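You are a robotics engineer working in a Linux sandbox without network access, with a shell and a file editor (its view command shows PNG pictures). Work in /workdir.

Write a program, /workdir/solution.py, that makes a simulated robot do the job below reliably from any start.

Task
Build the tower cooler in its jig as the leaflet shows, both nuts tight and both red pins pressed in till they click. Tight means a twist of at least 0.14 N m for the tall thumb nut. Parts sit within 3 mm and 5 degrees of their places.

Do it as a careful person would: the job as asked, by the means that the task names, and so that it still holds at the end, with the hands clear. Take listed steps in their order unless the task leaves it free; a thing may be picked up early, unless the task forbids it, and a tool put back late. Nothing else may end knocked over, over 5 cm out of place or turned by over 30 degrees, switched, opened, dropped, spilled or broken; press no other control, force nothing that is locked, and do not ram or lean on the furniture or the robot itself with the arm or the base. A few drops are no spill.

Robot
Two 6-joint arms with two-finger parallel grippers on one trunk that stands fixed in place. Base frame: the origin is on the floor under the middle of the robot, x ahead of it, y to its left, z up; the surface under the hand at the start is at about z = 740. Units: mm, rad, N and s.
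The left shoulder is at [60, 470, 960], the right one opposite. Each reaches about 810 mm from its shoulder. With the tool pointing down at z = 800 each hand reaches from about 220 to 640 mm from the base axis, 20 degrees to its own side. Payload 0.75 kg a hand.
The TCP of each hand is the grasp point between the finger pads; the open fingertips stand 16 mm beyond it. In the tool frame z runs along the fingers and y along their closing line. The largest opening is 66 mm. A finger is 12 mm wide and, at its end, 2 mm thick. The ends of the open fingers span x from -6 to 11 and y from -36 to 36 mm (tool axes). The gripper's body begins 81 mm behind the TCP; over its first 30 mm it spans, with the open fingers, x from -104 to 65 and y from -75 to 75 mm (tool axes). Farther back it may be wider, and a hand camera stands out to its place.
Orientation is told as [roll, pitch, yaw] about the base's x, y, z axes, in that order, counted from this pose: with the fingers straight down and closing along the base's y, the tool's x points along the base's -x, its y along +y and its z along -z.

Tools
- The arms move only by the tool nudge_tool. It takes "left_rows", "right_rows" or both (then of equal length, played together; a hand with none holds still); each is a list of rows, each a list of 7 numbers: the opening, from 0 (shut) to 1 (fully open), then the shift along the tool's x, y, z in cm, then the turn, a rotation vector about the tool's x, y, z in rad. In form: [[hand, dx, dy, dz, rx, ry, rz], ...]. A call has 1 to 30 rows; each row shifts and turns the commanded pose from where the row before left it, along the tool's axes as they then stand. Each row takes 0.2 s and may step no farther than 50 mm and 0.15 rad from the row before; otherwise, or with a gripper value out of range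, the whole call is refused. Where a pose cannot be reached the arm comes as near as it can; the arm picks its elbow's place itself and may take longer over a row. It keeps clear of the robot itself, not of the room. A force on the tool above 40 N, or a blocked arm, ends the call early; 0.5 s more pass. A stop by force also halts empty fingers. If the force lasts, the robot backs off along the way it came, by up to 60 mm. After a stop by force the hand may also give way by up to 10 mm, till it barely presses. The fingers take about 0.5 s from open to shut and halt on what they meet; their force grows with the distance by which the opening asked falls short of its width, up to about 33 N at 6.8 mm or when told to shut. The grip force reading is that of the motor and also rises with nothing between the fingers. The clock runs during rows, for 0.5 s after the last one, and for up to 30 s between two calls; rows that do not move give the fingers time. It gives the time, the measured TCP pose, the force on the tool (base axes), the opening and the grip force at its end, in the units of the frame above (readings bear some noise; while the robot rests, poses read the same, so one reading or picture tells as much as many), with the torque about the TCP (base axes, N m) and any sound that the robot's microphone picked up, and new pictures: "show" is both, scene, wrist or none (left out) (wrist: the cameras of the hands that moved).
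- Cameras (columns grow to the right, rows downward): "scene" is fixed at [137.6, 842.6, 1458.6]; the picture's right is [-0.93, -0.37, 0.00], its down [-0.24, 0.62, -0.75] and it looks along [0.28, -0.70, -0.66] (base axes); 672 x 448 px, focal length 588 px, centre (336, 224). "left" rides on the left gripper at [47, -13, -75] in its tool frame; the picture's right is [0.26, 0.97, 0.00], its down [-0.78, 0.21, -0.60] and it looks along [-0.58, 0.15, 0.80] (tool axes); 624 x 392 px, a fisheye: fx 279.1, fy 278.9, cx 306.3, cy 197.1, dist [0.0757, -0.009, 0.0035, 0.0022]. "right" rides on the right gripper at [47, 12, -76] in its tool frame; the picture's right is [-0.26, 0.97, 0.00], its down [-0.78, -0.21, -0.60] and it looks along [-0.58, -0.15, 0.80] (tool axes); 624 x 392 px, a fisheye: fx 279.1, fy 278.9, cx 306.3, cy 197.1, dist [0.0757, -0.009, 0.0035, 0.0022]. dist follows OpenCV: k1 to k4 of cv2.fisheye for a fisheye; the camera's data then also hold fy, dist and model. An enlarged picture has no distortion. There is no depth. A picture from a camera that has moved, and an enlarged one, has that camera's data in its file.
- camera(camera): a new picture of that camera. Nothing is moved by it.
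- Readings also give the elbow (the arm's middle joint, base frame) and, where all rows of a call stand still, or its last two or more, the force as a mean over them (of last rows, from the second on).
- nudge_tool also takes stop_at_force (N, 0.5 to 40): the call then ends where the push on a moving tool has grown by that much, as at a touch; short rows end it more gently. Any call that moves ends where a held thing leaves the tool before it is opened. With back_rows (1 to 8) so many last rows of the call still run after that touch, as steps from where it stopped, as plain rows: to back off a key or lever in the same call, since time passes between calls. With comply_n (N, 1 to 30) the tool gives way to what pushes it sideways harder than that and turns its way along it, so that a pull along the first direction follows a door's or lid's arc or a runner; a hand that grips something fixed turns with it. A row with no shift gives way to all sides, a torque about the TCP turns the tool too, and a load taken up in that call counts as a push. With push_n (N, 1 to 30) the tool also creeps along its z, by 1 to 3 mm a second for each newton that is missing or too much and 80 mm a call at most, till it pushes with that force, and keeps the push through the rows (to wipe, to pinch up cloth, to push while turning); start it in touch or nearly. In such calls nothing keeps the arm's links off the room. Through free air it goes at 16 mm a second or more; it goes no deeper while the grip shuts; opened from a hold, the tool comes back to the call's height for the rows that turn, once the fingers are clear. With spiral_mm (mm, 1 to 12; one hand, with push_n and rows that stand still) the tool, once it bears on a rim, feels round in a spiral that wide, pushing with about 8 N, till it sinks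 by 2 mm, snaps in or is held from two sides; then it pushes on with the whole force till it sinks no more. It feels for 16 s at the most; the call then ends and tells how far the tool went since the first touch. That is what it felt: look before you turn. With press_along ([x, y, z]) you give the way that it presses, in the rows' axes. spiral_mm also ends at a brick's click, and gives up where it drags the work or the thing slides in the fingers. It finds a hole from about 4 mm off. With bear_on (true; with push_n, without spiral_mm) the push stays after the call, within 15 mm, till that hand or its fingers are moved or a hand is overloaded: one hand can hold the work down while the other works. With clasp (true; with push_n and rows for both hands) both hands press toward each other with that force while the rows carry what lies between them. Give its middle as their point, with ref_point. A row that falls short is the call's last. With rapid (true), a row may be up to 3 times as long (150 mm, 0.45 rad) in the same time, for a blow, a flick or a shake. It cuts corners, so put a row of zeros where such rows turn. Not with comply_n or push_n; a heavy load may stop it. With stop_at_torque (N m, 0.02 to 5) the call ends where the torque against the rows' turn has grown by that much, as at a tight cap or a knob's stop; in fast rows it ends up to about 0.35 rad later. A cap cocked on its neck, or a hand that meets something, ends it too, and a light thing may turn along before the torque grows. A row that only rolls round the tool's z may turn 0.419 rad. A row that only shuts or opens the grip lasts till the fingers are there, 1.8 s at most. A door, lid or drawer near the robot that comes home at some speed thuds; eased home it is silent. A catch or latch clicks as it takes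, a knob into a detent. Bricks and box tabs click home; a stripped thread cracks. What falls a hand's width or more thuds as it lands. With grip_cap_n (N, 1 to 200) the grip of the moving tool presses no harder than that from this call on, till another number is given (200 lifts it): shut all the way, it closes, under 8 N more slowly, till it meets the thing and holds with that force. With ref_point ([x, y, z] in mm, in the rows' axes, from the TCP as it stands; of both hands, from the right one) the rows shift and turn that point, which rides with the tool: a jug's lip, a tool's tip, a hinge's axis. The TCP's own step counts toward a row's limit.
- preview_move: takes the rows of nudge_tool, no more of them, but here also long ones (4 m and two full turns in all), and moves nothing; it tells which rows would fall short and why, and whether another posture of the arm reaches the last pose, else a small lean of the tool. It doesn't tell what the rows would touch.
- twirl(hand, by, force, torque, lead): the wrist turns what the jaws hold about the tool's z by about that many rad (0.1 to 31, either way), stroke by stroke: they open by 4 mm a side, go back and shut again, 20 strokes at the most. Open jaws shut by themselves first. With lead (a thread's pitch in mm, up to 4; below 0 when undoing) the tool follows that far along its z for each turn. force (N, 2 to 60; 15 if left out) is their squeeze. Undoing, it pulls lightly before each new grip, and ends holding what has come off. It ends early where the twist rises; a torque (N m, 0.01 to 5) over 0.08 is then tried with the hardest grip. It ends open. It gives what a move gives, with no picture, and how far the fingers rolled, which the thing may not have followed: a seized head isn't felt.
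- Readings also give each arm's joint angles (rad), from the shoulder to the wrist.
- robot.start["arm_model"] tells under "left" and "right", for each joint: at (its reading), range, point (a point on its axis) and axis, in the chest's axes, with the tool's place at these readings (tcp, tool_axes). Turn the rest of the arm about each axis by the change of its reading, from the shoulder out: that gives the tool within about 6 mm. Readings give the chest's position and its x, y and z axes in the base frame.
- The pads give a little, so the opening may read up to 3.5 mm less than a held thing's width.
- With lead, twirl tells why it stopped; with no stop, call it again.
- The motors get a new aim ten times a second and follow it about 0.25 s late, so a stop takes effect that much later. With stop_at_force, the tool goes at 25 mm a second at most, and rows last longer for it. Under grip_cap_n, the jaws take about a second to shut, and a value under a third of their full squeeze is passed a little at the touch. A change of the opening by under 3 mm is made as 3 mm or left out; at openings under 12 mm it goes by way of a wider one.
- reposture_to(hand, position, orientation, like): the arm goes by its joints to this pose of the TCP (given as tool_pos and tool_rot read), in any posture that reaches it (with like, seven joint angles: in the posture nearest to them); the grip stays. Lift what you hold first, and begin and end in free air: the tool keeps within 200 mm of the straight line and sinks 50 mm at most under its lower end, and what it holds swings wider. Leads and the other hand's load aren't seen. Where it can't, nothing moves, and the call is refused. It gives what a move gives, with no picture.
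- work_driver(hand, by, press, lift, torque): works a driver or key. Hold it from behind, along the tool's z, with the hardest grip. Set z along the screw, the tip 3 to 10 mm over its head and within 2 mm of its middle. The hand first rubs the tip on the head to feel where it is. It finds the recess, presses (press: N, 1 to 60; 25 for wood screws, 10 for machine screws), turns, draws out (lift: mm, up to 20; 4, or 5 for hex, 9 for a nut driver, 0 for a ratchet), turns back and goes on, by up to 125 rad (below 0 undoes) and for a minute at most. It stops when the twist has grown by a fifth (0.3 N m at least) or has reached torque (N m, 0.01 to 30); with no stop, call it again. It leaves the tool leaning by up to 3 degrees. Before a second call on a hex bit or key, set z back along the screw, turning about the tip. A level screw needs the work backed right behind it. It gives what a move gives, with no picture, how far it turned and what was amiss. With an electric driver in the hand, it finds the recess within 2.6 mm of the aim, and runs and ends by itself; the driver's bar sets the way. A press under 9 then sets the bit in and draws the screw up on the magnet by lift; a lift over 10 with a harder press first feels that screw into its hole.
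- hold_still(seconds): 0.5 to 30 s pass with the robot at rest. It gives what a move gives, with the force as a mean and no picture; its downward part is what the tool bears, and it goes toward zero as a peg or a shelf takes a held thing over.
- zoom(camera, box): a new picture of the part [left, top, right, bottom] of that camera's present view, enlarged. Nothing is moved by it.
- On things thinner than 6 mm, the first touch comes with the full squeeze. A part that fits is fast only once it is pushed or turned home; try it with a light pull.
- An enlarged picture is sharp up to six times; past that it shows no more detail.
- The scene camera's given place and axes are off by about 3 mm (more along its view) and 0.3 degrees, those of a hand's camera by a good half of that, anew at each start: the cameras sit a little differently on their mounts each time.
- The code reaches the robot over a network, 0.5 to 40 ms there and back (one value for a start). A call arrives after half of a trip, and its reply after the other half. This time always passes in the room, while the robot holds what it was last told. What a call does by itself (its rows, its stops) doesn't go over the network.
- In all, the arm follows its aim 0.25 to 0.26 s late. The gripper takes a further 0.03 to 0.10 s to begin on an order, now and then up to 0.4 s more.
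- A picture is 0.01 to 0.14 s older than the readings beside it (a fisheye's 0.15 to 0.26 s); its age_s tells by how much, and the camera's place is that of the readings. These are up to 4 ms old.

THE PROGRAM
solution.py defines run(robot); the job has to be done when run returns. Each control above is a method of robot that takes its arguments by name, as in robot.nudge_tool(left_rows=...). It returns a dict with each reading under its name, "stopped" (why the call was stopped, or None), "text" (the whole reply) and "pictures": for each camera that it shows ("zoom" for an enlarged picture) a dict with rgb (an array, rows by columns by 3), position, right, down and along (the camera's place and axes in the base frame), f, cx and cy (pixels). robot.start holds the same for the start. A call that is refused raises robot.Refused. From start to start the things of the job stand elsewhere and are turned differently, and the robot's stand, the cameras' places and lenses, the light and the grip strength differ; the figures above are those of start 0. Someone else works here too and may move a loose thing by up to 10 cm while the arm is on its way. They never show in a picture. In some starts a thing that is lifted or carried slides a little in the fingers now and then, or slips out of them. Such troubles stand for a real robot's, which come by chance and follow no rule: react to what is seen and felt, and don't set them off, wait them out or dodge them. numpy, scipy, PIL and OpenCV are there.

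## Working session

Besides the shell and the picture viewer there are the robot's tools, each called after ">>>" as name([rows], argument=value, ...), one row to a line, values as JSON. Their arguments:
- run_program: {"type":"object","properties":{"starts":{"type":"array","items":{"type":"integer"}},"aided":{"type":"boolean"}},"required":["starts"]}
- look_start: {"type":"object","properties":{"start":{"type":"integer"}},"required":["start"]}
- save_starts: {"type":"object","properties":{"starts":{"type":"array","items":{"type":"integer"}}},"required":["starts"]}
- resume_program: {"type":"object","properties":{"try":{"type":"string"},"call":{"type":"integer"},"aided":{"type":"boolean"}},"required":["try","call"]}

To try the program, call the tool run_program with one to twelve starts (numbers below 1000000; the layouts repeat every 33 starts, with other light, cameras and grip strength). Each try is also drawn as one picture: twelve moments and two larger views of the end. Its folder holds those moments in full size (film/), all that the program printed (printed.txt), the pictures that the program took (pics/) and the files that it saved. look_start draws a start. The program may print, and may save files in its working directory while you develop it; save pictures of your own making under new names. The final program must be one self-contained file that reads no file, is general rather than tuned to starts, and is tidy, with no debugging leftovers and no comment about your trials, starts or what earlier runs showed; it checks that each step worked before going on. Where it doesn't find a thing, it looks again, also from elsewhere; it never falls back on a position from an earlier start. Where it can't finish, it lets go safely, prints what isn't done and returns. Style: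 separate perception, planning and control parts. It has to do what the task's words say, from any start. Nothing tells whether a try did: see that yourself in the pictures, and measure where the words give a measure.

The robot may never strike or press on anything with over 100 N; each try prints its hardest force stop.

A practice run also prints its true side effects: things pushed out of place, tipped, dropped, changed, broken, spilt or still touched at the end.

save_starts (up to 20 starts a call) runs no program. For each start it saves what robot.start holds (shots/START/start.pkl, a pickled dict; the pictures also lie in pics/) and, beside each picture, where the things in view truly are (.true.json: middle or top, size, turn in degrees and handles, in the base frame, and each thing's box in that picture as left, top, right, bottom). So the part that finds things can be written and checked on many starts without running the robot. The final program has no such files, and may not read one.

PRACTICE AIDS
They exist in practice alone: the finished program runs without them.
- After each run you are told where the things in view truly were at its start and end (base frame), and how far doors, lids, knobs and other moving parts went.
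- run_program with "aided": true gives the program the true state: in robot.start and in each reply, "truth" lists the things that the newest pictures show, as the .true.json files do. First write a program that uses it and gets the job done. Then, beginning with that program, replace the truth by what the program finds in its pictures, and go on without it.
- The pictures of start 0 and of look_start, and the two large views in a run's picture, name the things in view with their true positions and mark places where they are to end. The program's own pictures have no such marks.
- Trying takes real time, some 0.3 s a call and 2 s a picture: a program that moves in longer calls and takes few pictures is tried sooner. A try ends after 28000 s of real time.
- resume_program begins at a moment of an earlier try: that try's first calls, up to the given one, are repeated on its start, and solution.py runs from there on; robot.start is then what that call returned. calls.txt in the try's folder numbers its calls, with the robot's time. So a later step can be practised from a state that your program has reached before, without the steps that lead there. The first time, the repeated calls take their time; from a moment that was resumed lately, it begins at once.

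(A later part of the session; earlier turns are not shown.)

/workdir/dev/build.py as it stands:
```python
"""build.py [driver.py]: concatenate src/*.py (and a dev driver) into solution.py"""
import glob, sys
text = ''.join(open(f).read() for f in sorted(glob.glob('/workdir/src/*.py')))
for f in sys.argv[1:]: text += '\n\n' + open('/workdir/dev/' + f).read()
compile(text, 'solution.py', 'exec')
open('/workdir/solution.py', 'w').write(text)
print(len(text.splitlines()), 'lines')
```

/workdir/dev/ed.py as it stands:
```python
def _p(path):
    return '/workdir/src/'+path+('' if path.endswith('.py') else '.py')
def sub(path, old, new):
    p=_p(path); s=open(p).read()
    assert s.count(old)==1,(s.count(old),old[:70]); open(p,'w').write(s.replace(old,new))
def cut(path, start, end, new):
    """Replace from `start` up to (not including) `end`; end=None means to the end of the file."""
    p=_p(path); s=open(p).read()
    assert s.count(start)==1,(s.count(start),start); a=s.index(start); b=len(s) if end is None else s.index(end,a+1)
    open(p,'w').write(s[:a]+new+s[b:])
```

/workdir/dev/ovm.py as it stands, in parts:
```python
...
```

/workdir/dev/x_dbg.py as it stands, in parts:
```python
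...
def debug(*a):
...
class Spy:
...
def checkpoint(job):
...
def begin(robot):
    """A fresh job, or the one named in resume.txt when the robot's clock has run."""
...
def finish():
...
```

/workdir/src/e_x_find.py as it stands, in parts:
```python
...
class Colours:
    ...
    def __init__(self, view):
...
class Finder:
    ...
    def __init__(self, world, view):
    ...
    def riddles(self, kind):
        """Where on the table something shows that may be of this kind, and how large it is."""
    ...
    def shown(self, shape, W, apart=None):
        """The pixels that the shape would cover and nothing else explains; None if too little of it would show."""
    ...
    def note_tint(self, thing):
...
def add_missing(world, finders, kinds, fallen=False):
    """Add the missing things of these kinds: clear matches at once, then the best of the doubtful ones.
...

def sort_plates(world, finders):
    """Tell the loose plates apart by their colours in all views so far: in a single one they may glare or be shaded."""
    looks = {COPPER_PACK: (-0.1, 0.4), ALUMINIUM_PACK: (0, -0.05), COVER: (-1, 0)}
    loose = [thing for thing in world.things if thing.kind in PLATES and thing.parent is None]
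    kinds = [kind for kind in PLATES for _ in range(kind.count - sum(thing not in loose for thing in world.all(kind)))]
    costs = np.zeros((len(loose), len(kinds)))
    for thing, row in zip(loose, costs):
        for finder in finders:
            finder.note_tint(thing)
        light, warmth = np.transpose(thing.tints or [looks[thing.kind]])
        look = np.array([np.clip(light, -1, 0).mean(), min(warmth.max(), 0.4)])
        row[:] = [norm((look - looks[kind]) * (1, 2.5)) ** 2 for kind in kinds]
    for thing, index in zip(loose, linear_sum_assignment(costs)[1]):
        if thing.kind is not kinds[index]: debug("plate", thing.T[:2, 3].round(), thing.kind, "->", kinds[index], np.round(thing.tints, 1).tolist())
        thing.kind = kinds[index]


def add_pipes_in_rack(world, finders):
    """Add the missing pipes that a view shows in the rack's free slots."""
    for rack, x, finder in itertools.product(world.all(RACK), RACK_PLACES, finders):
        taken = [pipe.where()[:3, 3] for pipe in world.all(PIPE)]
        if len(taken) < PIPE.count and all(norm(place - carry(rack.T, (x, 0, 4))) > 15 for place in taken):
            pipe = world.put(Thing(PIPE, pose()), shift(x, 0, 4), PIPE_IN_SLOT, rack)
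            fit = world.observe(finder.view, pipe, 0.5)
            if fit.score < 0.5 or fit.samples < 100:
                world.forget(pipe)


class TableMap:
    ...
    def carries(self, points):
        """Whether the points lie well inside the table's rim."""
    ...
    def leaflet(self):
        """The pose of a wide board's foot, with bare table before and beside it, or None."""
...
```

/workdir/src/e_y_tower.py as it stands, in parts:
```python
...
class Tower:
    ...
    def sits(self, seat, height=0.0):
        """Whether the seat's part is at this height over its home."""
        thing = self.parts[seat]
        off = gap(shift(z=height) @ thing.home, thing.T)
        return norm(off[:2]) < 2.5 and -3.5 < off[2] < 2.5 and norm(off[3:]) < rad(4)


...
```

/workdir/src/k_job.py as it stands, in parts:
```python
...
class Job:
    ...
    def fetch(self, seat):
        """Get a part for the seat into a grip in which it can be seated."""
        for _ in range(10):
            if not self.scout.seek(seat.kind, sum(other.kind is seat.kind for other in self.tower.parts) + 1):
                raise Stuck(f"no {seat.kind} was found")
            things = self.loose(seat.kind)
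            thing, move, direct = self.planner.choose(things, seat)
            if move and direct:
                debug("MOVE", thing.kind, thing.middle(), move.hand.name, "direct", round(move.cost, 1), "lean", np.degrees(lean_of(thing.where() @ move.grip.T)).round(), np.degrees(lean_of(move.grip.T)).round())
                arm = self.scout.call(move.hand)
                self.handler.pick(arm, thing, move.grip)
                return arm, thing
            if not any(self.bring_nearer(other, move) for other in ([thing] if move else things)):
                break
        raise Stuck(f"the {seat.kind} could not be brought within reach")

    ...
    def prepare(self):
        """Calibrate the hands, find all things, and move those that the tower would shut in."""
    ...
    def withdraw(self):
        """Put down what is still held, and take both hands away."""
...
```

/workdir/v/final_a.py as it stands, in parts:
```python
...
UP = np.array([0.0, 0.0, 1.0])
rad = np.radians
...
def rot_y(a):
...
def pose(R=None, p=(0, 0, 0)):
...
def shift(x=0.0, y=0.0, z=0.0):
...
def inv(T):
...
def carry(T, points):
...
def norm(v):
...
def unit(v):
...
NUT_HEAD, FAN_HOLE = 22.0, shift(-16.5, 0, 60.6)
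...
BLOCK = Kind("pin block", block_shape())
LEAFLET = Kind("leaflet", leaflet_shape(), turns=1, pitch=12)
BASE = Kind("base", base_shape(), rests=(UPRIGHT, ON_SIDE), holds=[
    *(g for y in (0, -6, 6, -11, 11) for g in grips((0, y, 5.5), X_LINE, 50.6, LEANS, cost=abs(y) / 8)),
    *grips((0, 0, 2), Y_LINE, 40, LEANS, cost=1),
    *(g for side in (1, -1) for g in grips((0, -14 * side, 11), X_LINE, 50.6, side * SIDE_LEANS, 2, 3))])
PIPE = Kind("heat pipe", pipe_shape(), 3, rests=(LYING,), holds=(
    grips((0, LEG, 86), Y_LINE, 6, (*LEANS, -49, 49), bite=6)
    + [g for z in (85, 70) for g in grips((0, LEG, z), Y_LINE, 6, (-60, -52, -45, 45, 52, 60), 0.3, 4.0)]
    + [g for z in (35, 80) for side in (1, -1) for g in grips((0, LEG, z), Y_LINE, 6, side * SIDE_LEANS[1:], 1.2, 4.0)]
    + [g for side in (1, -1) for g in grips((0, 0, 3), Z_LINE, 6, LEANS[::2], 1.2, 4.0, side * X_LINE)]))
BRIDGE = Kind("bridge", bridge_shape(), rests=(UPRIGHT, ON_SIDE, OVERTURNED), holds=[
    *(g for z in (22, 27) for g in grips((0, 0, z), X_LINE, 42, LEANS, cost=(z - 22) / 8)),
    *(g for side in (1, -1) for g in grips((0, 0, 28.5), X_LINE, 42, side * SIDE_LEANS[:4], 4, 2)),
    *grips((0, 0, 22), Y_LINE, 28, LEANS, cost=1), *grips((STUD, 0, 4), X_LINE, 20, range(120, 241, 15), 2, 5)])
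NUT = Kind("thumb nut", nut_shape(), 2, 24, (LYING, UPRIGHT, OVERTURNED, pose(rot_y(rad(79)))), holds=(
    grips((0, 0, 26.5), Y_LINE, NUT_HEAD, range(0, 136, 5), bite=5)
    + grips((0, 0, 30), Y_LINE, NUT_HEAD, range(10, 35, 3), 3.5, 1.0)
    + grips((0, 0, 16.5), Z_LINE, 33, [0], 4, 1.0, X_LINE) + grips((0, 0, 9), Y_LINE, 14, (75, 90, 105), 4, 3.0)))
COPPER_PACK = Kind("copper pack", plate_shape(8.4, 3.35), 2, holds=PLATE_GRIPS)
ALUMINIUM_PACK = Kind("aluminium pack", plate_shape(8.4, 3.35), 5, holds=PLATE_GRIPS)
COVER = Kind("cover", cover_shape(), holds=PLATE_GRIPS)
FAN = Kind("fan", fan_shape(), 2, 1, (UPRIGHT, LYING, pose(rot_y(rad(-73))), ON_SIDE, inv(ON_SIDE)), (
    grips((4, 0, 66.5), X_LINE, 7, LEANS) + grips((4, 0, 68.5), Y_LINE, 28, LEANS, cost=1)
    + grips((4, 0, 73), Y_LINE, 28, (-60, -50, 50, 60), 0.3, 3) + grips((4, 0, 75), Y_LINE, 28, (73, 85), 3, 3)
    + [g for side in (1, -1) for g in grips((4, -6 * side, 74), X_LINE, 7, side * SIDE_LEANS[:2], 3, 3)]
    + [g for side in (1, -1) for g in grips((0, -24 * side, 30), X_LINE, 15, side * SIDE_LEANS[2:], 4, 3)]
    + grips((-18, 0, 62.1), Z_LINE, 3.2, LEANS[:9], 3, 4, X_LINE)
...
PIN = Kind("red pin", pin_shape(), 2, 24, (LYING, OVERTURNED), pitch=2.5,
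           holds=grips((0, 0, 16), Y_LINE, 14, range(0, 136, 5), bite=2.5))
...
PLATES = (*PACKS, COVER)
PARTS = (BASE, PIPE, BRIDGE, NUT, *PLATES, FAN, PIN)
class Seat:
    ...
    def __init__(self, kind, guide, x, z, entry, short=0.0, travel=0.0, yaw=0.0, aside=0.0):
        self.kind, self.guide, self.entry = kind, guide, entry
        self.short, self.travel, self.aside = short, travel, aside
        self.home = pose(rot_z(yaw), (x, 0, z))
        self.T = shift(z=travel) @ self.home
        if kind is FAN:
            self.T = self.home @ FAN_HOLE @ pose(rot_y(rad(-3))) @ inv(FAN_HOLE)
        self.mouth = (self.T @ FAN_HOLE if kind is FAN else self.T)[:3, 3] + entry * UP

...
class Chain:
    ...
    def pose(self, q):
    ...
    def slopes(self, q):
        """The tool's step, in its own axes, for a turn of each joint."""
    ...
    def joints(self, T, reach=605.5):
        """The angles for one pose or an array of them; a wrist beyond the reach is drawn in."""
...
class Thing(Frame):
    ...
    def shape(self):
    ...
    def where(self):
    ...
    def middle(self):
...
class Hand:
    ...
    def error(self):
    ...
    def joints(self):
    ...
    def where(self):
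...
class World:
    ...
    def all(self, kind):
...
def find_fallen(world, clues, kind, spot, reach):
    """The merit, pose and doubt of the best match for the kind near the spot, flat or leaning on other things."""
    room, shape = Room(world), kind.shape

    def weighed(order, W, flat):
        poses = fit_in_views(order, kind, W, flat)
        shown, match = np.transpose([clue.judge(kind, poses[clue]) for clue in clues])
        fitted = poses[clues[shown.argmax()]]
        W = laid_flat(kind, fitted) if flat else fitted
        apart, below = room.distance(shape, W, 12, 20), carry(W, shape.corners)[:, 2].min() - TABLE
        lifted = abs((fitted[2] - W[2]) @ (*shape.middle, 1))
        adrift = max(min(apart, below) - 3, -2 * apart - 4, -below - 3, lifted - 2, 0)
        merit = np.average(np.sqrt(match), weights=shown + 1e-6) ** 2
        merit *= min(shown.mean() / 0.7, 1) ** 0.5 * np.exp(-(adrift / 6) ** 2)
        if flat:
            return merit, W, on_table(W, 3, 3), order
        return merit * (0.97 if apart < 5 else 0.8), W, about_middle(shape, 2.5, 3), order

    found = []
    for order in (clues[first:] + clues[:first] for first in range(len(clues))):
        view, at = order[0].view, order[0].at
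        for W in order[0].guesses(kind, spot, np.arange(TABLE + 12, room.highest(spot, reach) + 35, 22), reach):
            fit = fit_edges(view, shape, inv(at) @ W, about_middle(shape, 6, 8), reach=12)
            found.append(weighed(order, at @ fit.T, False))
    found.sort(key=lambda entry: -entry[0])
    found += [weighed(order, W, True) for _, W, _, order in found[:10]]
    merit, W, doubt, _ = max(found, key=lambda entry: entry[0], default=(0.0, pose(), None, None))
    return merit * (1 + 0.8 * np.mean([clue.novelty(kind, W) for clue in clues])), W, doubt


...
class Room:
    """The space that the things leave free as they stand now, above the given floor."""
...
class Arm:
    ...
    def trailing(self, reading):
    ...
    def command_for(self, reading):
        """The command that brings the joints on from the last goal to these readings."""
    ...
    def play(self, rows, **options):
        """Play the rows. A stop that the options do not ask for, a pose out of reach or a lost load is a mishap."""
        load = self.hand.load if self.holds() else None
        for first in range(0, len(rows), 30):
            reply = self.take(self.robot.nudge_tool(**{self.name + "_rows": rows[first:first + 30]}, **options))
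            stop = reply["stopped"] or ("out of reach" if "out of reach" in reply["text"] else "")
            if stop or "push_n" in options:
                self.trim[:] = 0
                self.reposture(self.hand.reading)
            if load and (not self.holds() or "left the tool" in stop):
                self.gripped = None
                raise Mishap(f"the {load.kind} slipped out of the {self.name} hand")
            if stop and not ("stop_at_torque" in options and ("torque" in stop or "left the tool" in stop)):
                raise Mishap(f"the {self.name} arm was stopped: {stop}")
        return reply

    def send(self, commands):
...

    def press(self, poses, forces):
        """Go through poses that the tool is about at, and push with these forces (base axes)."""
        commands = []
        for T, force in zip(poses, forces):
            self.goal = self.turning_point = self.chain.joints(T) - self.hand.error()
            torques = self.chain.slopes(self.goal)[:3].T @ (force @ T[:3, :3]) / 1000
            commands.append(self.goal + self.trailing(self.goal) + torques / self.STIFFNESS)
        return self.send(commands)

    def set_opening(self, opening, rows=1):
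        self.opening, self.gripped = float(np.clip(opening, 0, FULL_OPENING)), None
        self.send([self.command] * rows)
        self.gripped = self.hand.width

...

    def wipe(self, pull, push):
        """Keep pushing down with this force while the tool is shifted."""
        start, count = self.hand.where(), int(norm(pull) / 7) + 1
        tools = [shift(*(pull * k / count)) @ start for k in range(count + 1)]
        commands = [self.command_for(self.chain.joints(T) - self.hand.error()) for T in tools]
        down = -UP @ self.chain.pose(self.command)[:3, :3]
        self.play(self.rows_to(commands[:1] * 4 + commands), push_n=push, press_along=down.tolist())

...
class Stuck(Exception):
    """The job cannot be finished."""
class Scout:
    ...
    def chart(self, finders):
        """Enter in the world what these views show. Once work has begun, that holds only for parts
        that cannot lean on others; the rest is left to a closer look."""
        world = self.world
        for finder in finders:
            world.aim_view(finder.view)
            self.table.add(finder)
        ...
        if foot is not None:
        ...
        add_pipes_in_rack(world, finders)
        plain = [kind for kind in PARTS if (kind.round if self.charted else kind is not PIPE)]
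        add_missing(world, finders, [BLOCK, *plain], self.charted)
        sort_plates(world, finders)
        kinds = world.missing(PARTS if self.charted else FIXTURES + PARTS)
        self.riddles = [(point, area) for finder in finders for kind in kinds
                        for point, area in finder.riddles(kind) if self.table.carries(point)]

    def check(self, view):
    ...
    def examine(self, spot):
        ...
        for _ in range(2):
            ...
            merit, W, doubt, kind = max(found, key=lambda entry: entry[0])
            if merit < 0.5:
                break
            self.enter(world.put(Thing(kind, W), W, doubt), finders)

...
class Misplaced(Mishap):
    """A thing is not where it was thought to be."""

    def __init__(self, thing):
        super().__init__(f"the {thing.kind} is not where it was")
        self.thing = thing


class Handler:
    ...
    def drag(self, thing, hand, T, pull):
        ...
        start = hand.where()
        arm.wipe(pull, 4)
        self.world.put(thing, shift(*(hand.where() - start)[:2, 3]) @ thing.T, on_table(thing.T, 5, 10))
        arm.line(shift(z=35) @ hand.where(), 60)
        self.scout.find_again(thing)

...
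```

```bash
cd /workdir; sed -n 1,135p runs/031_start8/log.txt | grep -v "eased" | cut -c1-230; sed -n 440,462p runs/031_start8/log.txt | cut -c1-260
```

```text
[5 6] blob [205. 300.] 13803 jig 0.71 0.71 [ 516. -101.]
[24 38] blob [352. 273.] 17897 jig 0.78 0.78 [ 507. -147.]
[38 59] leaflet 0.94204944
[38 59] blob [560. 467.] 4773 pipe rack 0.4 0.56 [ 621. -438.]
[38 59] blob [419. 331.] 3930 pipe rack 0.21 0.27 [ 704. -119.]
[38 59] blob [367. 442.] 4265 pipe rack 0.23 0.23 [296. 160.]
[38 59] blob [263. 455.] 4205 pipe rack 0.22 0.26 [ 287. -175.]
[38 59] blob [410. 354.] 8552 pipe rack 0.7 0.7 [ 583. -355.]
[38 59] blob [337. 379.] 4579 aluminium pack 0.84 0.84 [363. -54.]
[38 59] blob [ 84. 270.] 4577 aluminium pack 0.92 0.92 [412. 147.]
[38 59] blob [290.  91.] 4258 aluminium pack 0.92 0.92 [548.   9.]
[38 59] blob [84. 92.] 3796 aluminium pack 0.84 0.84 [513. 140.]
[38 59] blob [572. 340.] 3277 base 0.78 0.78 [ 432. -309.]
[38 59] blob [455. 430.] 3210 bridge 0.76 0.76 [ 324. -195.]
[38 59] blob [ 77. 373.] 1102 thumb nut 0.41 0.61 [310. 183.]
[38 59] blob [337. 221.] 420 thumb nut 0.63 0.65 [466. -43.]
[38 59] blob [577.  63.] 296 red pin 0.77 0.77 [ 611. -208.]
[38 59] blob [419. 331.] 3922 aluminium pack 0.9 0.9 [ 681. -118.]
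[38 59] blob [162. 262.] 3571 aluminium pack 0.94 0.94 [627. 107.]
[38 59] blob [200. 494.] 747 thumb nut 0.61 0.78 [441. 233.]
[38 59] blob [367. 442.] 4251 aluminium pack 0.88 0.88 [319. 148.]
[38 59] blob [318. 207.] 3734 aluminium pack 0.93 0.93 [460. 274.]
[38 59] blob [500. 259.] 2718 fan 0.73 0.73 [ 388. -426.]
[38 59] blob [481.  93.] 292 red pin 0.84 0.84 [ 496. -443.]
[38 59] blob [304. 396.] 2996 pin block 0.77 0.77 [ 607. -508.]
[38 59] blob [342. 261.] 2039 fan 0.76 0.76 [ 402. -607.]
[38 59] plate [360. -56.] aluminium pack -> copper pack [[-0.6000000238418579, 1.2000000476837158]]
[38 59] plate [ 682. -121.] aluminium pack -> copper pack [[-0.5, 1.100000023841858], [-0.10000000149011612, 0.699999988079071]]
[38 59] plate [629. 106.] aluminium pack -> cover [[-0.8999999761581421, -0.10000000149011612], [-1.2999999523162842, -0.10000000149011612]]
[38 59] RESCUE copper pack [ 681.67 -120.89  744.21]
[38 59] DRAG copper pack [ 681.67 -120.89  744.21] right [-75.  129.9   0. ] 40.00000000000001
[40 74] pick fit copper pack 0.92 288 [ 0.6  1.7 -0.  -0.  -0.  -0.1]
[48 84] EXTRA nudge_tool {'stopped in row 18 (right hand)': 'the force on the tool passed its limit at 40 N (the readings are from after the stop); the commanded pose is now the measured one'}
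[48 84] STOPPED nudge_tool stopped in row 18 (right hand): the force on the tool passed its limit at 40 N (the readings are from after the stop); the commanded pose is now the measured one
[49 84] TROUBLE Mishap('the right arm was stopped: stopped in row 18 (right hand): the force on the tool passed its limit at 40 N (the readings are from after the stop); the commanded pose is now the measured one') 
[51 87] RESCUE copper pack [ 682.19 -119.2   744.2 ]
[51 87] DRAG copper pack [ 682.19 -119.2   744.2 ] right [-70.   121.24   0.  ] 40.00000000000001
[53 93] pick fit copper pack 0.87 500 [ 0.3 -1.1 -0.   0.  -0.1  0.3]
[60 102] EXTRA nudge_tool {'right hand out of reach, approached as far as the arm can': 'row 17 (row 17: joint 2 at its end (1 is at the shoulder); short by 4.0 mm and 0.0 rad)'}
[61 103] TROUBLE Mishap('the right arm was stopped: out of reach') 
[63 106] RESCUE copper pack [ 682.56 -120.32  744.19]
[63 106] DRAG copper pack [ 682.56 -120.32  744.19] right [-75.  129.9   0. ] 40.00000000000001
[65 109] pick fit copper pack 0.41 500 [-3.2  7.6 -0.   0.  -0.  -0.7]
[73 120] wiped [-67.34 127.3   -0.25] [-4.5 -3.5  4.7]
[81 135] examined [616.37   1.03 752.23] [(copper pack, np.float64(1.58), array([618.05,   2.32, 744.2 ]), array([-0., -0.,  1.]))]
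[81 135] RESCUE copper pack [618.02   2.19 744.2 ]
[81 135] DRAG copper pack [618.02   2.19 744.2 ] right [-17.32 -10.     0.  ] 40.00000000000001
[84 157] pick fit copper pack 0.77 500 [ 3.  -0.1  0.  -0.  -0.1 -0.1]
[91 164] wiped [-9.54 -4.45  0.04] [-5.8 -5.5  2.7]
[98 176] examined [606.54  -3.24 752.28] [(copper pack, np.float64(1.58), array([610.2,  -4.7, 744.2]), array([-0.,  0.,  1.]))]
[98 176] RESCUE copper pack [609.6   -3.83 744.19]
[98 176] DRAG copper pack [609.6   -3.83 744.19] right [ -7.76 -28.98   0.  ] 44.0
[100 195] pick fit copper pack 0.78 500 [ 1.  -0.4  0.  -0.  -0.  -0.3]
[108 204] wiped [ -4.16 -21.86   0.08] [-3.6 -4.8  2. ]
[115 215] examined [604.87 -22.49 752.28] [(copper pack, np.float64(1.58), array([606.82, -24.16, 744.2 ]), array([-0.,  0.,  1.]))]
[115 215] RESCUE copper pack [606.18 -23.92 744.19]
[115 215] DRAG copper pack [606.18 -23.92 744.19] left [-70.   0.   0.] 44.0
[118 238] pick fit copper pack 0.83 500 [-1.4  0.3  0.   0.  -0.   0.2]
[127 249] wiped [-54.81  -4.77  -3.62] [-3.7  4.5  4. ]
[132 262] gone aluminium pack [547.91   8.27 740.13]
[138 277] examined [517.85   4.64 759.  ] [(aluminium pack, np.float64(1.57), array([517.78,   8.85, 744.2 ]), array([-0., -0.,  1.]))]
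[138 277] examined [517.85   4.64 759.  ] [(copper pack, np.float64(0.55), array([517.93,   8.3 , 744.2 ]), array([-0., -0.,  1.]))]
[138 277] left [-2.77 -0.54  0.16  7.82 -1.21  1.04] [ 0.1  1.  -1.5  0.1  0.2  0.1]
[138 277] right [-0.06  0.01 -0.23 -0.89 -0.46  2.19] [-0.6  0.8 -3.6  0.1 -0.2 -0.1]
[138 277] CHECKPOINT 0 call 138 cpu 88 wall 447
[138 277] MOVE base [ 431.01 -308.9   754.98] right direct 0.5 lean 0.0 0.0
[141 310] pick fit base 0.75 500 [-0.5 -1.  -0.  -0.   0.   0.3]
[148 316] gripped 51.7 32.4 [ 0.1 -0.4  0.5  0.2  0.  -0.2]
[151 319] load fit 0.65 500 [-0.3 -0.4  0.2  0.2 -0.  -0.2]
[151 319] jig fit 0.73 500 [ 514.51 -154.    740.  ]
[155 322] load fit 0.67 500 [-0.  -0.   0.  -0.  -0.1  0.1]
[155 322] jig fit 0.71 500 [ 514.55 -153.99  739.99]
[157 324]   at [-0.58  0.63 43.99] [0.15 0.09 0.15] [ 0.1  0.1 -1.1] 51.7
[158 325]   at [-0.49  0.26 39.89] [0.08 0.14 0.15] [ 0.6  0.6 -1.7] 51.7
[159 326]   at [-0.49 -0.27 35.8 ] [0.08 0.14 0.16] [ 0.9  0.1 -1.5] 51.7
[160 326]   at [-0.16  0.3  29.7 ] [0.13 0.08 0.17] [-0.4 -1.1 -1.9] 51.7
[161 327]   at [ 0.05 -0.18 23.6 ] [0.07 0.08 0.19] [ 1.8  0.6 -0.8] 51.7
[162 328]   at [-0.23 -0.05 14.5 ] [0.06 0.08 0.2 ] [ 0.2  0.4 -1.2] 51.7
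[163 329]   at [ 2.13 -0.31  8.77] [-0.03 -0.62 -0.08] [-1.2 -1.7 -1.5] 51.7
[164 329]   at [1.71 0.02 4.77] [ 0.13 -0.55 -0.02] [-3.5 -2.3 -1. ] 51.7
[165 330]   at [ 0.28 -0.5   0.79] [-0.06 -0.16  0.05] [-2.  -1.9 -0.6] 51.7
[427 684] nut height -0.16928962965985406
[428 684] CHECKPOINT 6 call 428 cpu 111 wall 1025
[428 684] MOVE thumb nut [432.8  247.37 751.  ] left direct 6.7 lean 40.0 50.0
[431 693] widely 0.17 0.27
[431 693] second opinion 0.27 None
[431 693] pick fit thumb nut 0.27 325 [0. 0. 0. 0. 0. 0.]
[431 693] TROUBLE Misplaced('the thumb nut is not where it was') 
[441 712] examined [432.8  247.37 752.29] [(thumb nut, np.float64(0.15), array([437.97, 255.42, 762.1 ]), array([-0.33,  0.92, -0.23]))]
[448 737] examined [346.19 -33.01 752.2 ] [(thumb nut, np.float64(0.11), array([357.69, -74.19, 762.92]), array([-0.02, -1.  ,  0.05]))]
[452 754] examined [603.79 -28.28 748.  ] [(thumb nut, np.float64(0.4), array([600.07, -62.08, 750.  ]), array([-0.95, -0.25,  0.19]))]
[464 793] blob [588. 376.] 370 thumb nut 0.73 0.85 [ 547. -505.]
[464 793] MOVE thumb nut [ 536.87 -492.53  751.  ] right direct 4.5 lean 45.0 45.0
[466 796] blob [321. 286.] 395 thumb nut 0.51 0.6 [ 546. -508.]
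[466 796] second opinion 0.6 (0.6, np.float64(0.0), 0)
[466 796] pick fit thumb nut 0.6 396 [ 0.   1.4 -1.3  0.8  0.  -0. ]
[468 798]   eased [-0.77  0.55  1.37] 1.8
[469 799]   eased [-0.32 -0.31  0.1 ] 3.4
[470 800]   eased [1.05 1.45 0.74] 2.6
[471 801]   eased [-0.18 -0.24  0.64] 1.6
[472 802] gripped 20.9 32.2 [ 0.9 -0.3  0.4 -0.3  0.2  0.2]
[475 809] load fit 0.69 199 [-0.3 -0.3  0.   0.3 -1.9 -0.5]
[475 809] jig fit 0.59 365 [ 514.41 -153.61  739.93]
[475 809]   guide 0.6 169 [-0.32 -0.75  0.09]
```

```bash
cd /workdir/dev; python3 ovm.py 031 41 38 587 -s 420 2>&1 | tail -3; ls ../runs/031_start41/ov | grep "^0038\|^058\|^06"
```

```text
['0038_survey0.jpg', '0038_survey1.jpg', '0038_survey2.jpg', '0038_survey3.jpg', '0038_survey4.jpg', '0038_survey7.jpg', '0038_survey8.jpg', '0038_survey9.jpg', '0587_pick8.jpg']
0038_survey0.jpg
0038_survey1.jpg
0038_survey2.jpg
0038_survey3.jpg
0038_survey4.jpg
0038_survey7.jpg
0038_survey8.jpg
0038_survey9.jpg
0583_seated7.jpg
0584_peek.jpg
0587_pick8.jpg
0600_scan3.jpg
0604_examine4.jpg
0604_examine5.jpg
0606_scan6.jpg
0609_scan7.jpg
0611_scan8.jpg
0614_scan9.jpg
0616_scan0.jpg
0621_examine1.jpg
0621_examine2.jpg
```

View /workdir/v/m.png

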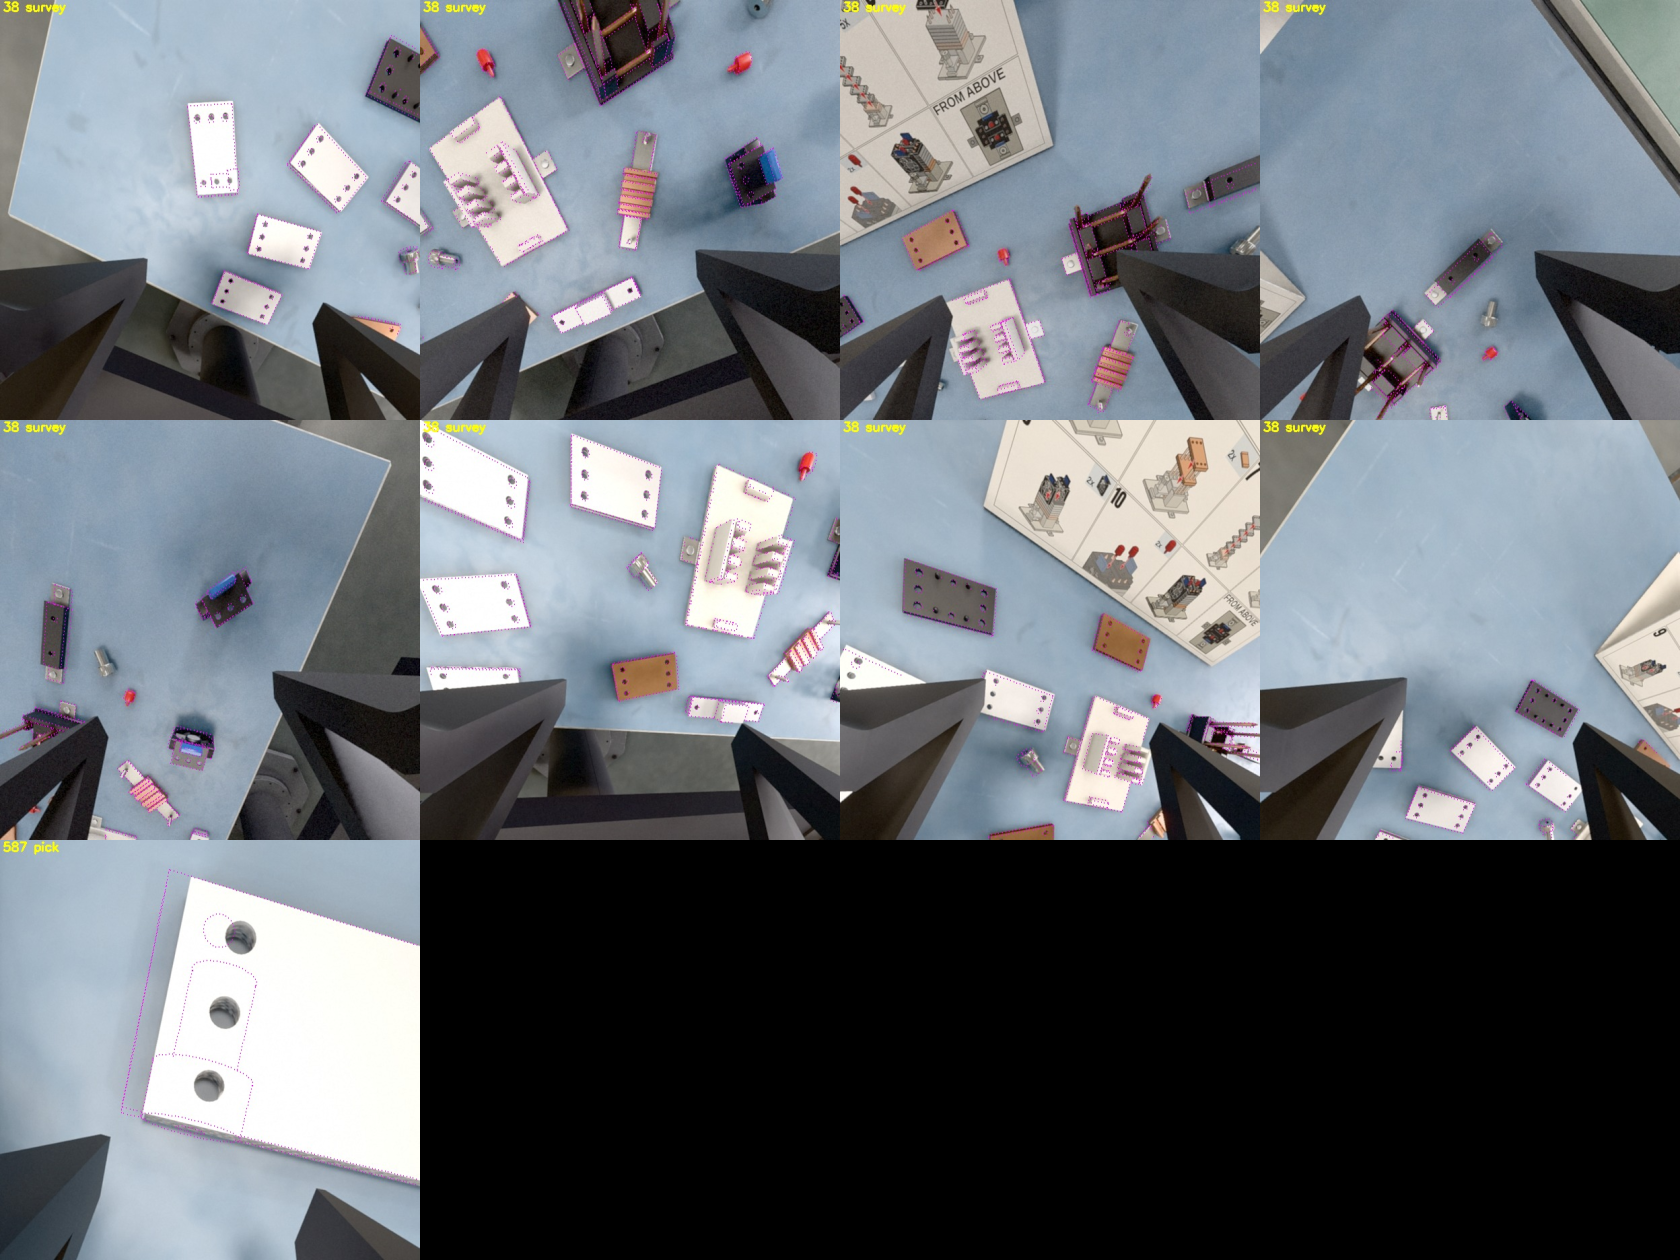

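```bash
cd /workdir; rm -rf src_031; cp -r src src_031; cat > /tmp/e.py <<'EOF'
from ed import *
sub('b_parts', "pose(rot_y(rad(-3))) @ inv(FAN_HOLE)", "pose(rot_y(rad(-1.3))) @ inv(FAN_HOLE)")
sub('e_y_tower', """        return norm(off[:2]) < 2.5 and -3.5 < off[2] < 2.5 and norm(off[3:]) < rad(4)""",
"""        highest = 0.8 if thing.kind is FAN else 2.5
        return norm(off[:2]) < 2.5 and -3.5 < off[2] < highest and norm(off[3:]) < rad(4)""")
cut('e_x_find', "def sort_plates(", "def add_pipes_in_rack", '''def sort_plates(world, finders):
    """Tell the loose plates apart by their colours in all views so far: in a single one they may glare or be shaded.

    It takes a clear look to count more plates of a kind than there should be."""
    looks = {COPPER_PACK: (-0.1, 0.4), ALUMINIUM_PACK: (0, -0.05), COVER: (-1, 0)}
    loose = [thing for thing in world.things if thing.kind in PLATES and thing.parent is None]
    kinds = [kind for kind in PLATES for _ in range(kind.count - sum(thing not in loose for thing in world.all(kind)))]
    costs = np.tile([0.0] * len(kinds) + [0.7] * 3 * len(loose), (len(loose), 1))
    kinds += PLATES * len(loose)
    for thing, row in zip(loose, costs):
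        for finder in finders:
            finder.note_tint(thing)
        light, warmth = np.transpose(thing.tints or [looks[thing.kind]])
        look = np.array([np.clip(light, -1, 0).mean(), min(np.percentile(warmth, 75), 0.4)])
        row += [norm((look - looks[kind]) * (1, 2.5)) ** 2 for kind in kinds]
    for thing, index in zip(loose, linear_sum_assignment(costs)[1]):
        if thing.kind is not kinds[index]: debug("plate", thing.T[:2, 3].round(), thing.kind, "->", kinds[index], np.round(np.array(thing.tints, float), 1).tolist())
        thing.kind = kinds[index]


''')
sub('e_xx_fallen', """    room, shape = Room(world), kind.shape

""", """    room, shape = Room(world), kind.shape
    known = [thing.middle() for thing in world.things if thing.kind in (PLATES if kind in PLATES else (kind,))]

""")
sub('e_xx_fallen', """        merit *= min(shown.mean() / 0.7, 1) ** 0.5 * np.exp(-(adrift / 6) ** 2)
""", """        merit *= min(shown.mean() / 0.7, 1) ** 0.5 * np.exp(-(adrift / 6) ** 2)
        merit *= all(norm(carry(W, shape.middle) - middle) > 5.5 for middle in known)
""")
sub('h_scout', """        plain = [kind for kind in PARTS if (kind.round if self.charted else kind is not PIPE)]
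        add_missing(world, finders, [BLOCK, *plain], self.charted)
""", """        add_missing(world, finders, [BLOCK] if self.charted else [BLOCK, BASE, BRIDGE, *PLATES, FAN])
        add_missing(world, finders, [NUT, PIN], self.charted)
""")
sub('h_scout', """                        for point, area in finder.riddles(kind) if self.table.carries(point)]
""", """                        for point, area in finder.riddles(kind) if self.is_open(point)]

    def is_open(self, point):
        \"\"\"Whether a part could lie at the point: on the table, and not under or behind the leaflet.\"\"\"
        places = [carry(inv(leaflet.T), point) for leaflet in self.world.all(LEAFLET)]
        return self.table.carries(point) and not any(x > 20 and abs(y) < 215 + 0.3 * x for x, y, _ in places)
""")
sub('h_scout', "            if merit < 0.5:\n", "            if merit < 0.5 or not self.is_open(carry(W, kind.shape.middle)):\n")
sub('i_handle', """    def __init__(self, thing):
        super().__init__(f"the {thing.kind} is not where it was")
""", """    def __init__(self, thing, news="is not where it was"):
        super().__init__(f"the {thing.kind} {news}")
""")
sub('k_job', """        raise Stuck(f"the {seat.kind} could not be brought within reach")""",
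"""        raise Misplaced(self.loose(seat.kind)[0], "seems to be out of reach")""")
cut('g_arm', "    def press(self", "    def set_opening", '''    def give(self, T, force):
        """How far the joints give way when the tool at T pushes with this force (base axes)."""
        return self.chain.slopes(self.chain.joints(T))[:3].T @ (force @ T[:3, :3]) / 1000 / self.STIFFNESS

    def press(self, poses, forces):
        """Go through poses that the tool is about at, and push with these forces."""
        commands = []
        for T, force in zip(poses, forces):
            self.goal = self.turning_point = self.chain.joints(T) - self.hand.error()
            commands.append(self.goal + self.trailing(self.goal) + self.give(T, force))
        return self.send(commands)

    def wipe(self, pull, push):
        """Keep pushing down with this force while the tool is shifted against friction."""
        start, force = self.hand.where(), push * (0.4 * unit(pull) - UP)
        tools = [shift(*(pull * part)) @ start for part in np.linspace(0, 1, int(norm(pull) / 7) + 3)[1:]]
        self.goal = self.turning_point = self.hand.reading
        self.send([self.command_for(self.chain.joints(T) - self.hand.error()) + self.give(T, force) for T in tools])

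''')
cut('g_arm', """    def wipe(self, pull, push):
        \"\"\"Keep pushing down with this force while the tool is shifted.\"\"\"""", "    def look(", "")
sub('g_arm', """            if stop or "push_n" in options:
""", """            if stop:
""")
sub('i_handle', """        arm.wipe(pull, 4)
        debug("wiped", (hand.where() - start)[:3, 3], arm.force())
""", """        arm.press([start] * 2, [-7 * UP] * 2)
        for _ in range(int(norm(pull) / 40) + 3):
            rest = pull - (hand.where() - start)[:3, 3]
            if norm(rest[:2]) > 3 and rest[2] < 6:
                arm.wipe(rest * (1, 1, 0) * min(1, 40 / norm(rest)), 7)
                debug("wiped", (hand.where() - start)[:3, 3], arm.force())
""")
EOF
cd dev; PYTHONPATH=. python3 /tmp/e.py; cat > x_run3.py <<'EOF'
def run(robot):
    robot=Spy(robot); job,fresh=begin(robot)
    try:
        job.prepare()
        checkpoint(job)
        for t in job.world.things: debug('THING',t.kind,t.middle())
    except Exception as e:
        debug(traceback.format_exc()); print(repr(e))
    try: job.withdraw()
    except Exception as e: debug(traceback.format_exc()); print(repr(e))
    finish()
EOF
cd ..; python3 dev/build.py x_dbg.py x_run3.py; python3 dev/names.py; grep -n "def carries" -A3 src/e_x_find.py
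```

```text
3197 lines
once: ['__getattr__', '__repr__', 'peek', 'persistent_id', 'persistent_load', 'reducer_override']
attr? ['append', 'min']
347:    def carries(self, points):
348-        """Whether the points lie well inside the table's rim."""
349-        return self.inland[self.cells(points)].min() > 14
350-
```

```bash
cd /workdir; sed -i 's/raise Misplaced(self.loose(seat.kind)\[0\], "seems/raise Misplaced(things[0], "seems/' src/k_job.py; python3 dev/build.py x_dbg.py x_run3.py
```

```text
3197 lines
```

>>> run_program(starts=[8,41,74,107])

```text
start 8: the program ran to its end; ended at 495 s after 240 calls; force stops 1, the hardest at 40 N; side effects: none; picture: runs/032_start8/film.png
truly, at the start (base frame, mm): grooved base middle [428.0, -306.0, 755.0], turned 55.0 degrees; u-shaped heat pipe middle [543.0, -350.0, 799.0], turned -90.0 degrees; u-shaped heat pipe middle [581.0, -350.0, 799.0], turned -90.0 degrees; u-shaped heat pipe middle [617.0, -350.0, 799.0], turned -90.0 degrees; clamp bridge middle [322.0, -191.0, 758.0], turned -180.0 degrees; copper fin pack middle [677.0, -117.0, 744.0], turned -87.0 degrees; copper fin pack middle [356.0, -52.0, 744.0], turned -73.0 degrees; aluminium fin pack middle [318.0, 155.0, 744.0], turned 96.0 degrees; aluminium fin pack middle [457.0, 278.0, 744.0], turned 32.0 degrees; aluminium fin pack middle [410.0, 147.0, 744.0], turned -75.0 degrees; aluminium fin pack middle [509.0, 143.0, 744.0], turned 82.0 degrees; aluminium fin pack middle [543.0, 11.0, 744.0], turned 91.0 degrees; top cover middle [625.0, 110.0, 748.0], turned 101.0 degrees; clip-on fan middle [385.0, -416.0, 781.0], turned 3.0 degrees; clip-on fan middle [396.0, -598.0, 781.0], turned 47.0 degrees; tall thumb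 nut middle [475.0, -29.0, 751.0], turned -126.0 degrees
truly, at the end (base frame, mm): grooved base middle [428.0, -306.0, 755.0], turned 55.0 degrees; u-shaped heat pipe middle [543.0, -350.0, 799.0], turned -90.0 degrees; u-shaped heat pipe middle [581.0, -350.0, 799.0], turned -90.0 degrees; u-shaped heat pipe middle [617.0, -350.0, 799.0], turned -90.0 degrees; clamp bridge middle [322.0, -191.0, 758.0], turned -180.0 degrees; copper fin pack middle [342.0, -336.0, 744.0], turned 90.0 degrees; copper fin pack middle [356.0, -52.0, 744.0], turned -73.0 degrees; aluminium fin pack middle [318.0, 155.0, 744.0], turned 96.0 degrees; aluminium fin pack middle [457.0, 278.0, 744.0], turned 32.0 degrees; aluminium fin pack middle [410.0, 147.0, 744.0], turned -75.0 degrees; aluminium fin pack middle [509.0, 143.0, 744.0], turned 82.0 degrees; aluminium fin pack middle [521.0, 31.0, 744.0], turned 71.0 degrees; top cover middle [625.0, 110.0, 748.0], turned 101.0 degrees; clip-on fan middle [385.0, -416.0, 781.0], turned 3.0 degrees; clip-on fan middle [396.0, -598.0, 781.0], turned 47.0 degrees; tall thumb nut middle [475.0, -29.0, 751.0], turned -126.0 degrees
the left arm was stopped: stopped in row 3 (left hand): the force on the tool passed its limit at 40 N (the readings are from after the stop); the commanded pose is now the measured one; trying again
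the copper pack slipped out of the right hand; trying again

start 41: the program ran to its end; ended at 355 s after 173 calls; force stops 0; side effects: none; picture: runs/032_start41/film.png
truly, at the start (base frame, mm): grooved base middle [428.0, -306.0, 755.0], turned 55.0 degrees; u-shaped heat pipe middle [543.0, -350.0, 799.0], turned -90.0 degrees; u-shaped heat pipe middle [581.0, -350.0, 799.0], turned -90.0 degrees; u-shaped heat pipe middle [617.0, -350.0, 799.0], turned -90.0 degrees; clamp bridge middle [322.0, -191.0, 758.0], turned -180.0 degrees; copper fin pack middle [677.0, -117.0, 744.0], turned -87.0 degrees; copper fin pack middle [356.0, -52.0, 744.0], turned -73.0 degrees; aluminium fin pack middle [318.0, 155.0, 744.0], turned 96.0 degrees; aluminium fin pack middle [457.0, 278.0, 744.0], turned 32.0 degrees; aluminium fin pack middle [410.0, 147.0, 744.0], turned -75.0 degrees; aluminium fin pack middle [509.0, 143.0, 744.0], turned 82.0 degrees; aluminium fin pack middle [543.0, 11.0, 744.0], turned 91.0 degrees; top cover middle [625.0, 110.0, 748.0], turned 101.0 degrees; clip-on fan middle [385.0, -416.0, 781.0], turned 3.0 degrees; clip-on fan middle [396.0, -598.0, 781.0], turned 47.0 degrees; tall thumb nut middle [475.0, -29.0, 751.0], turned -126.0 degrees
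truly, at the end (base frame, mm): grooved base middle [428.0, -306.0, 755.0], turned 55.0 degrees; u-shaped heat pipe middle [543.0, -350.0, 799.0], turned -90.0 degrees; u-shaped heat pipe middle [581.0, -350.0, 799.0], turned -90.0 degrees; u-shaped heat pipe middle [617.0, -350.0, 799.0], turned -90.0 degrees; clamp bridge middle [322.0, -191.0, 758.0], turned -180.0 degrees; copper fin pack middle [342.0, -338.0, 744.0], turned 22.0 degrees; copper fin pack middle [356.0, -52.0, 744.0], turned -73.0 degrees; aluminium fin pack middle [318.0, 155.0, 744.0], turned 96.0 degrees; aluminium fin pack middle [457.0, 278.0, 744.0], turned 32.0 degrees; aluminium fin pack middle [410.0, 147.0, 744.0], turned -75.0 degrees; aluminium fin pack middle [509.0, 143.0, 744.0], turned 82.0 degrees; aluminium fin pack middle [528.0, 22.0, 744.0], turned 70.0 degrees; top cover middle [625.0, 110.0, 748.0], turned 101.0 degrees; clip-on fan middle [385.0, -416.0, 781.0], turned 3.0 degrees; clip-on fan middle [396.0, -598.0, 781.0], turned 47.0 degrees; tall thumb nut middle [475.0, -29.0, 751.0], turned -126.0 degrees
the right arm was stopped: out of reach; trying again
the copper pack is not where it was; trying again

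start 74: the program ran to its end; ended at 270 s after 144 calls; force stops 0; side effects: none; picture: runs/032_start74/film.png
truly, at the start (base frame, mm): grooved base middle [428.0, -306.0, 755.0], turned 55.0 degrees; u-shaped heat pipe middle [543.0, -350.0, 799.0], turned -90.0 degrees; u-shaped heat pipe middle [581.0, -350.0, 799.0], turned -90.0 degrees; u-shaped heat pipe middle [617.0, -350.0, 799.0], turned -90.0 degrees; clamp bridge middle [322.0, -191.0, 758.0], turned -180.0 degrees; copper fin pack middle [677.0, -117.0, 744.0], turned -87.0 degrees; copper fin pack middle [356.0, -52.0, 744.0], turned -73.0 degrees; aluminium fin pack middle [318.0, 155.0, 744.0], turned 96.0 degrees; aluminium fin pack middle [457.0, 278.0, 744.0], turned 32.0 degrees; aluminium fin pack middle [410.0, 147.0, 744.0], turned -75.0 degrees; aluminium fin pack middle [509.0, 143.0, 744.0], turned 82.0 degrees; aluminium fin pack middle [543.0, 11.0, 744.0], turned 91.0 degrees; top cover middle [625.0, 110.0, 748.0], turned 101.0 degrees; clip-on fan middle [385.0, -416.0, 781.0], turned 3.0 degrees; clip-on fan middle [396.0, -598.0, 781.0], turned 47.0 degrees; tall thumb nut middle [475.0, -29.0, 751.0], turned -126.0 degrees
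truly, at the end (base frame, mm): grooved base middle [428.0, -306.0, 755.0], turned 55.0 degrees; u-shaped heat pipe middle [543.0, -350.0, 799.0], turned -90.0 degrees; u-shaped heat pipe middle [581.0, -350.0, 799.0], turned -90.0 degrees; u-shaped heat pipe middle [617.0, -350.0, 799.0], turned -90.0 degrees; clamp bridge middle [322.0, -191.0, 758.0], turned -180.0 degrees; copper fin pack middle [343.0, -337.0, 744.0], turned 136.0 degrees; copper fin pack middle [356.0, -52.0, 744.0], turned -73.0 degrees; aluminium fin pack middle [318.0, 155.0, 744.0], turned 96.0 degrees; aluminium fin pack middle [457.0, 278.0, 744.0], turned 32.0 degrees; aluminium fin pack middle [410.0, 147.0, 744.0], turned -75.0 degrees; aluminium fin pack middle [509.0, 143.0, 744.0], turned 82.0 degrees; aluminium fin pack middle [543.0, 11.0, 744.0], turned 91.0 degrees; top cover middle [625.0, 110.0, 748.0], turned 101.0 degrees; clip-on fan middle [385.0, -416.0, 781.0], turned 3.0 degrees; clip-on fan middle [396.0, -598.0, 781.0], turned 47.0 degrees; tall thumb nut middle [475.0, -29.0, 751.0], turned -126.0 degrees

start 107: the program ran to its end; ended at 345 s after 154 calls; force stops 0; side effects: none; picture: runs/032_start107/film.png
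truly, at the start (base frame, mm): grooved base middle [428.0, -306.0, 755.0], turned 55.0 degrees; u-shaped heat pipe middle [543.0, -350.0, 799.0], turned -90.0 degrees; u-shaped heat pipe middle [581.0, -350.0, 799.0], turned -90.0 degrees; u-shaped heat pipe middle [617.0, -350.0, 799.0], turned -90.0 degrees; clamp bridge middle [322.0, -191.0, 758.0], turned -180.0 degrees; copper fin pack middle [677.0, -117.0, 744.0], turned -87.0 degrees; copper fin pack middle [356.0, -52.0, 744.0], turned -73.0 degrees; aluminium fin pack middle [318.0, 155.0, 744.0], turned 96.0 degrees; aluminium fin pack middle [457.0, 278.0, 744.0], turned 32.0 degrees; aluminium fin pack middle [410.0, 147.0, 744.0], turned -75.0 degrees; aluminium fin pack middle [509.0, 143.0, 744.0], turned 82.0 degrees; aluminium fin pack middle [543.0, 11.0, 744.0], turned 91.0 degrees; top cover middle [625.0, 110.0, 748.0], turned 101.0 degrees; clip-on fan middle [385.0, -416.0, 781.0], turned 3.0 degrees; clip-on fan middle [396.0, -598.0, 781.0], turned 47.0 degrees; tall thumb nut middle [475.0, -29.0, 751.0], turned -126.0 degrees
truly, at the end (base frame, mm): grooved base middle [428.0, -306.0, 755.0], turned 55.0 degrees; u-shaped heat pipe middle [543.0, -350.0, 799.0], turned -90.0 degrees; u-shaped heat pipe middle [581.0, -350.0, 799.0], turned -90.0 degrees; u-shaped heat pipe middle [617.0, -350.0, 799.0], turned -90.0 degrees; clamp bridge middle [322.0, -191.0, 758.0], turned -180.0 degrees; copper fin pack middle [583.0, 19.0, 744.0], turned -81.0 degrees; copper fin pack middle [356.0, -52.0, 744.0], turned -73.0 degrees; aluminium fin pack middle [318.0, 155.0, 744.0], turned 96.0 degrees; aluminium fin pack middle [457.0, 278.0, 744.0], turned 32.0 degrees; aluminium fin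 pack middle [410.0, 147.0, 744.0], turned -75.0 degrees; aluminium fin pack middle [509.0, 143.0, 744.0], turned 82.0 degrees; aluminium fin pack middle [527.0, 16.0, 744.0], turned 107.0 degrees; top cover middle [625.0, 116.0, 748.0], turned 97.0 degrees; clip-on fan middle [385.0, -416.0, 781.0], turned 3.0 degrees; clip-on fan middle [396.0, -598.0, 781.0], turned 47.0 degrees; tall thumb nut middle [475.0, -29.0, 751.0], turned -126.0 degrees
```

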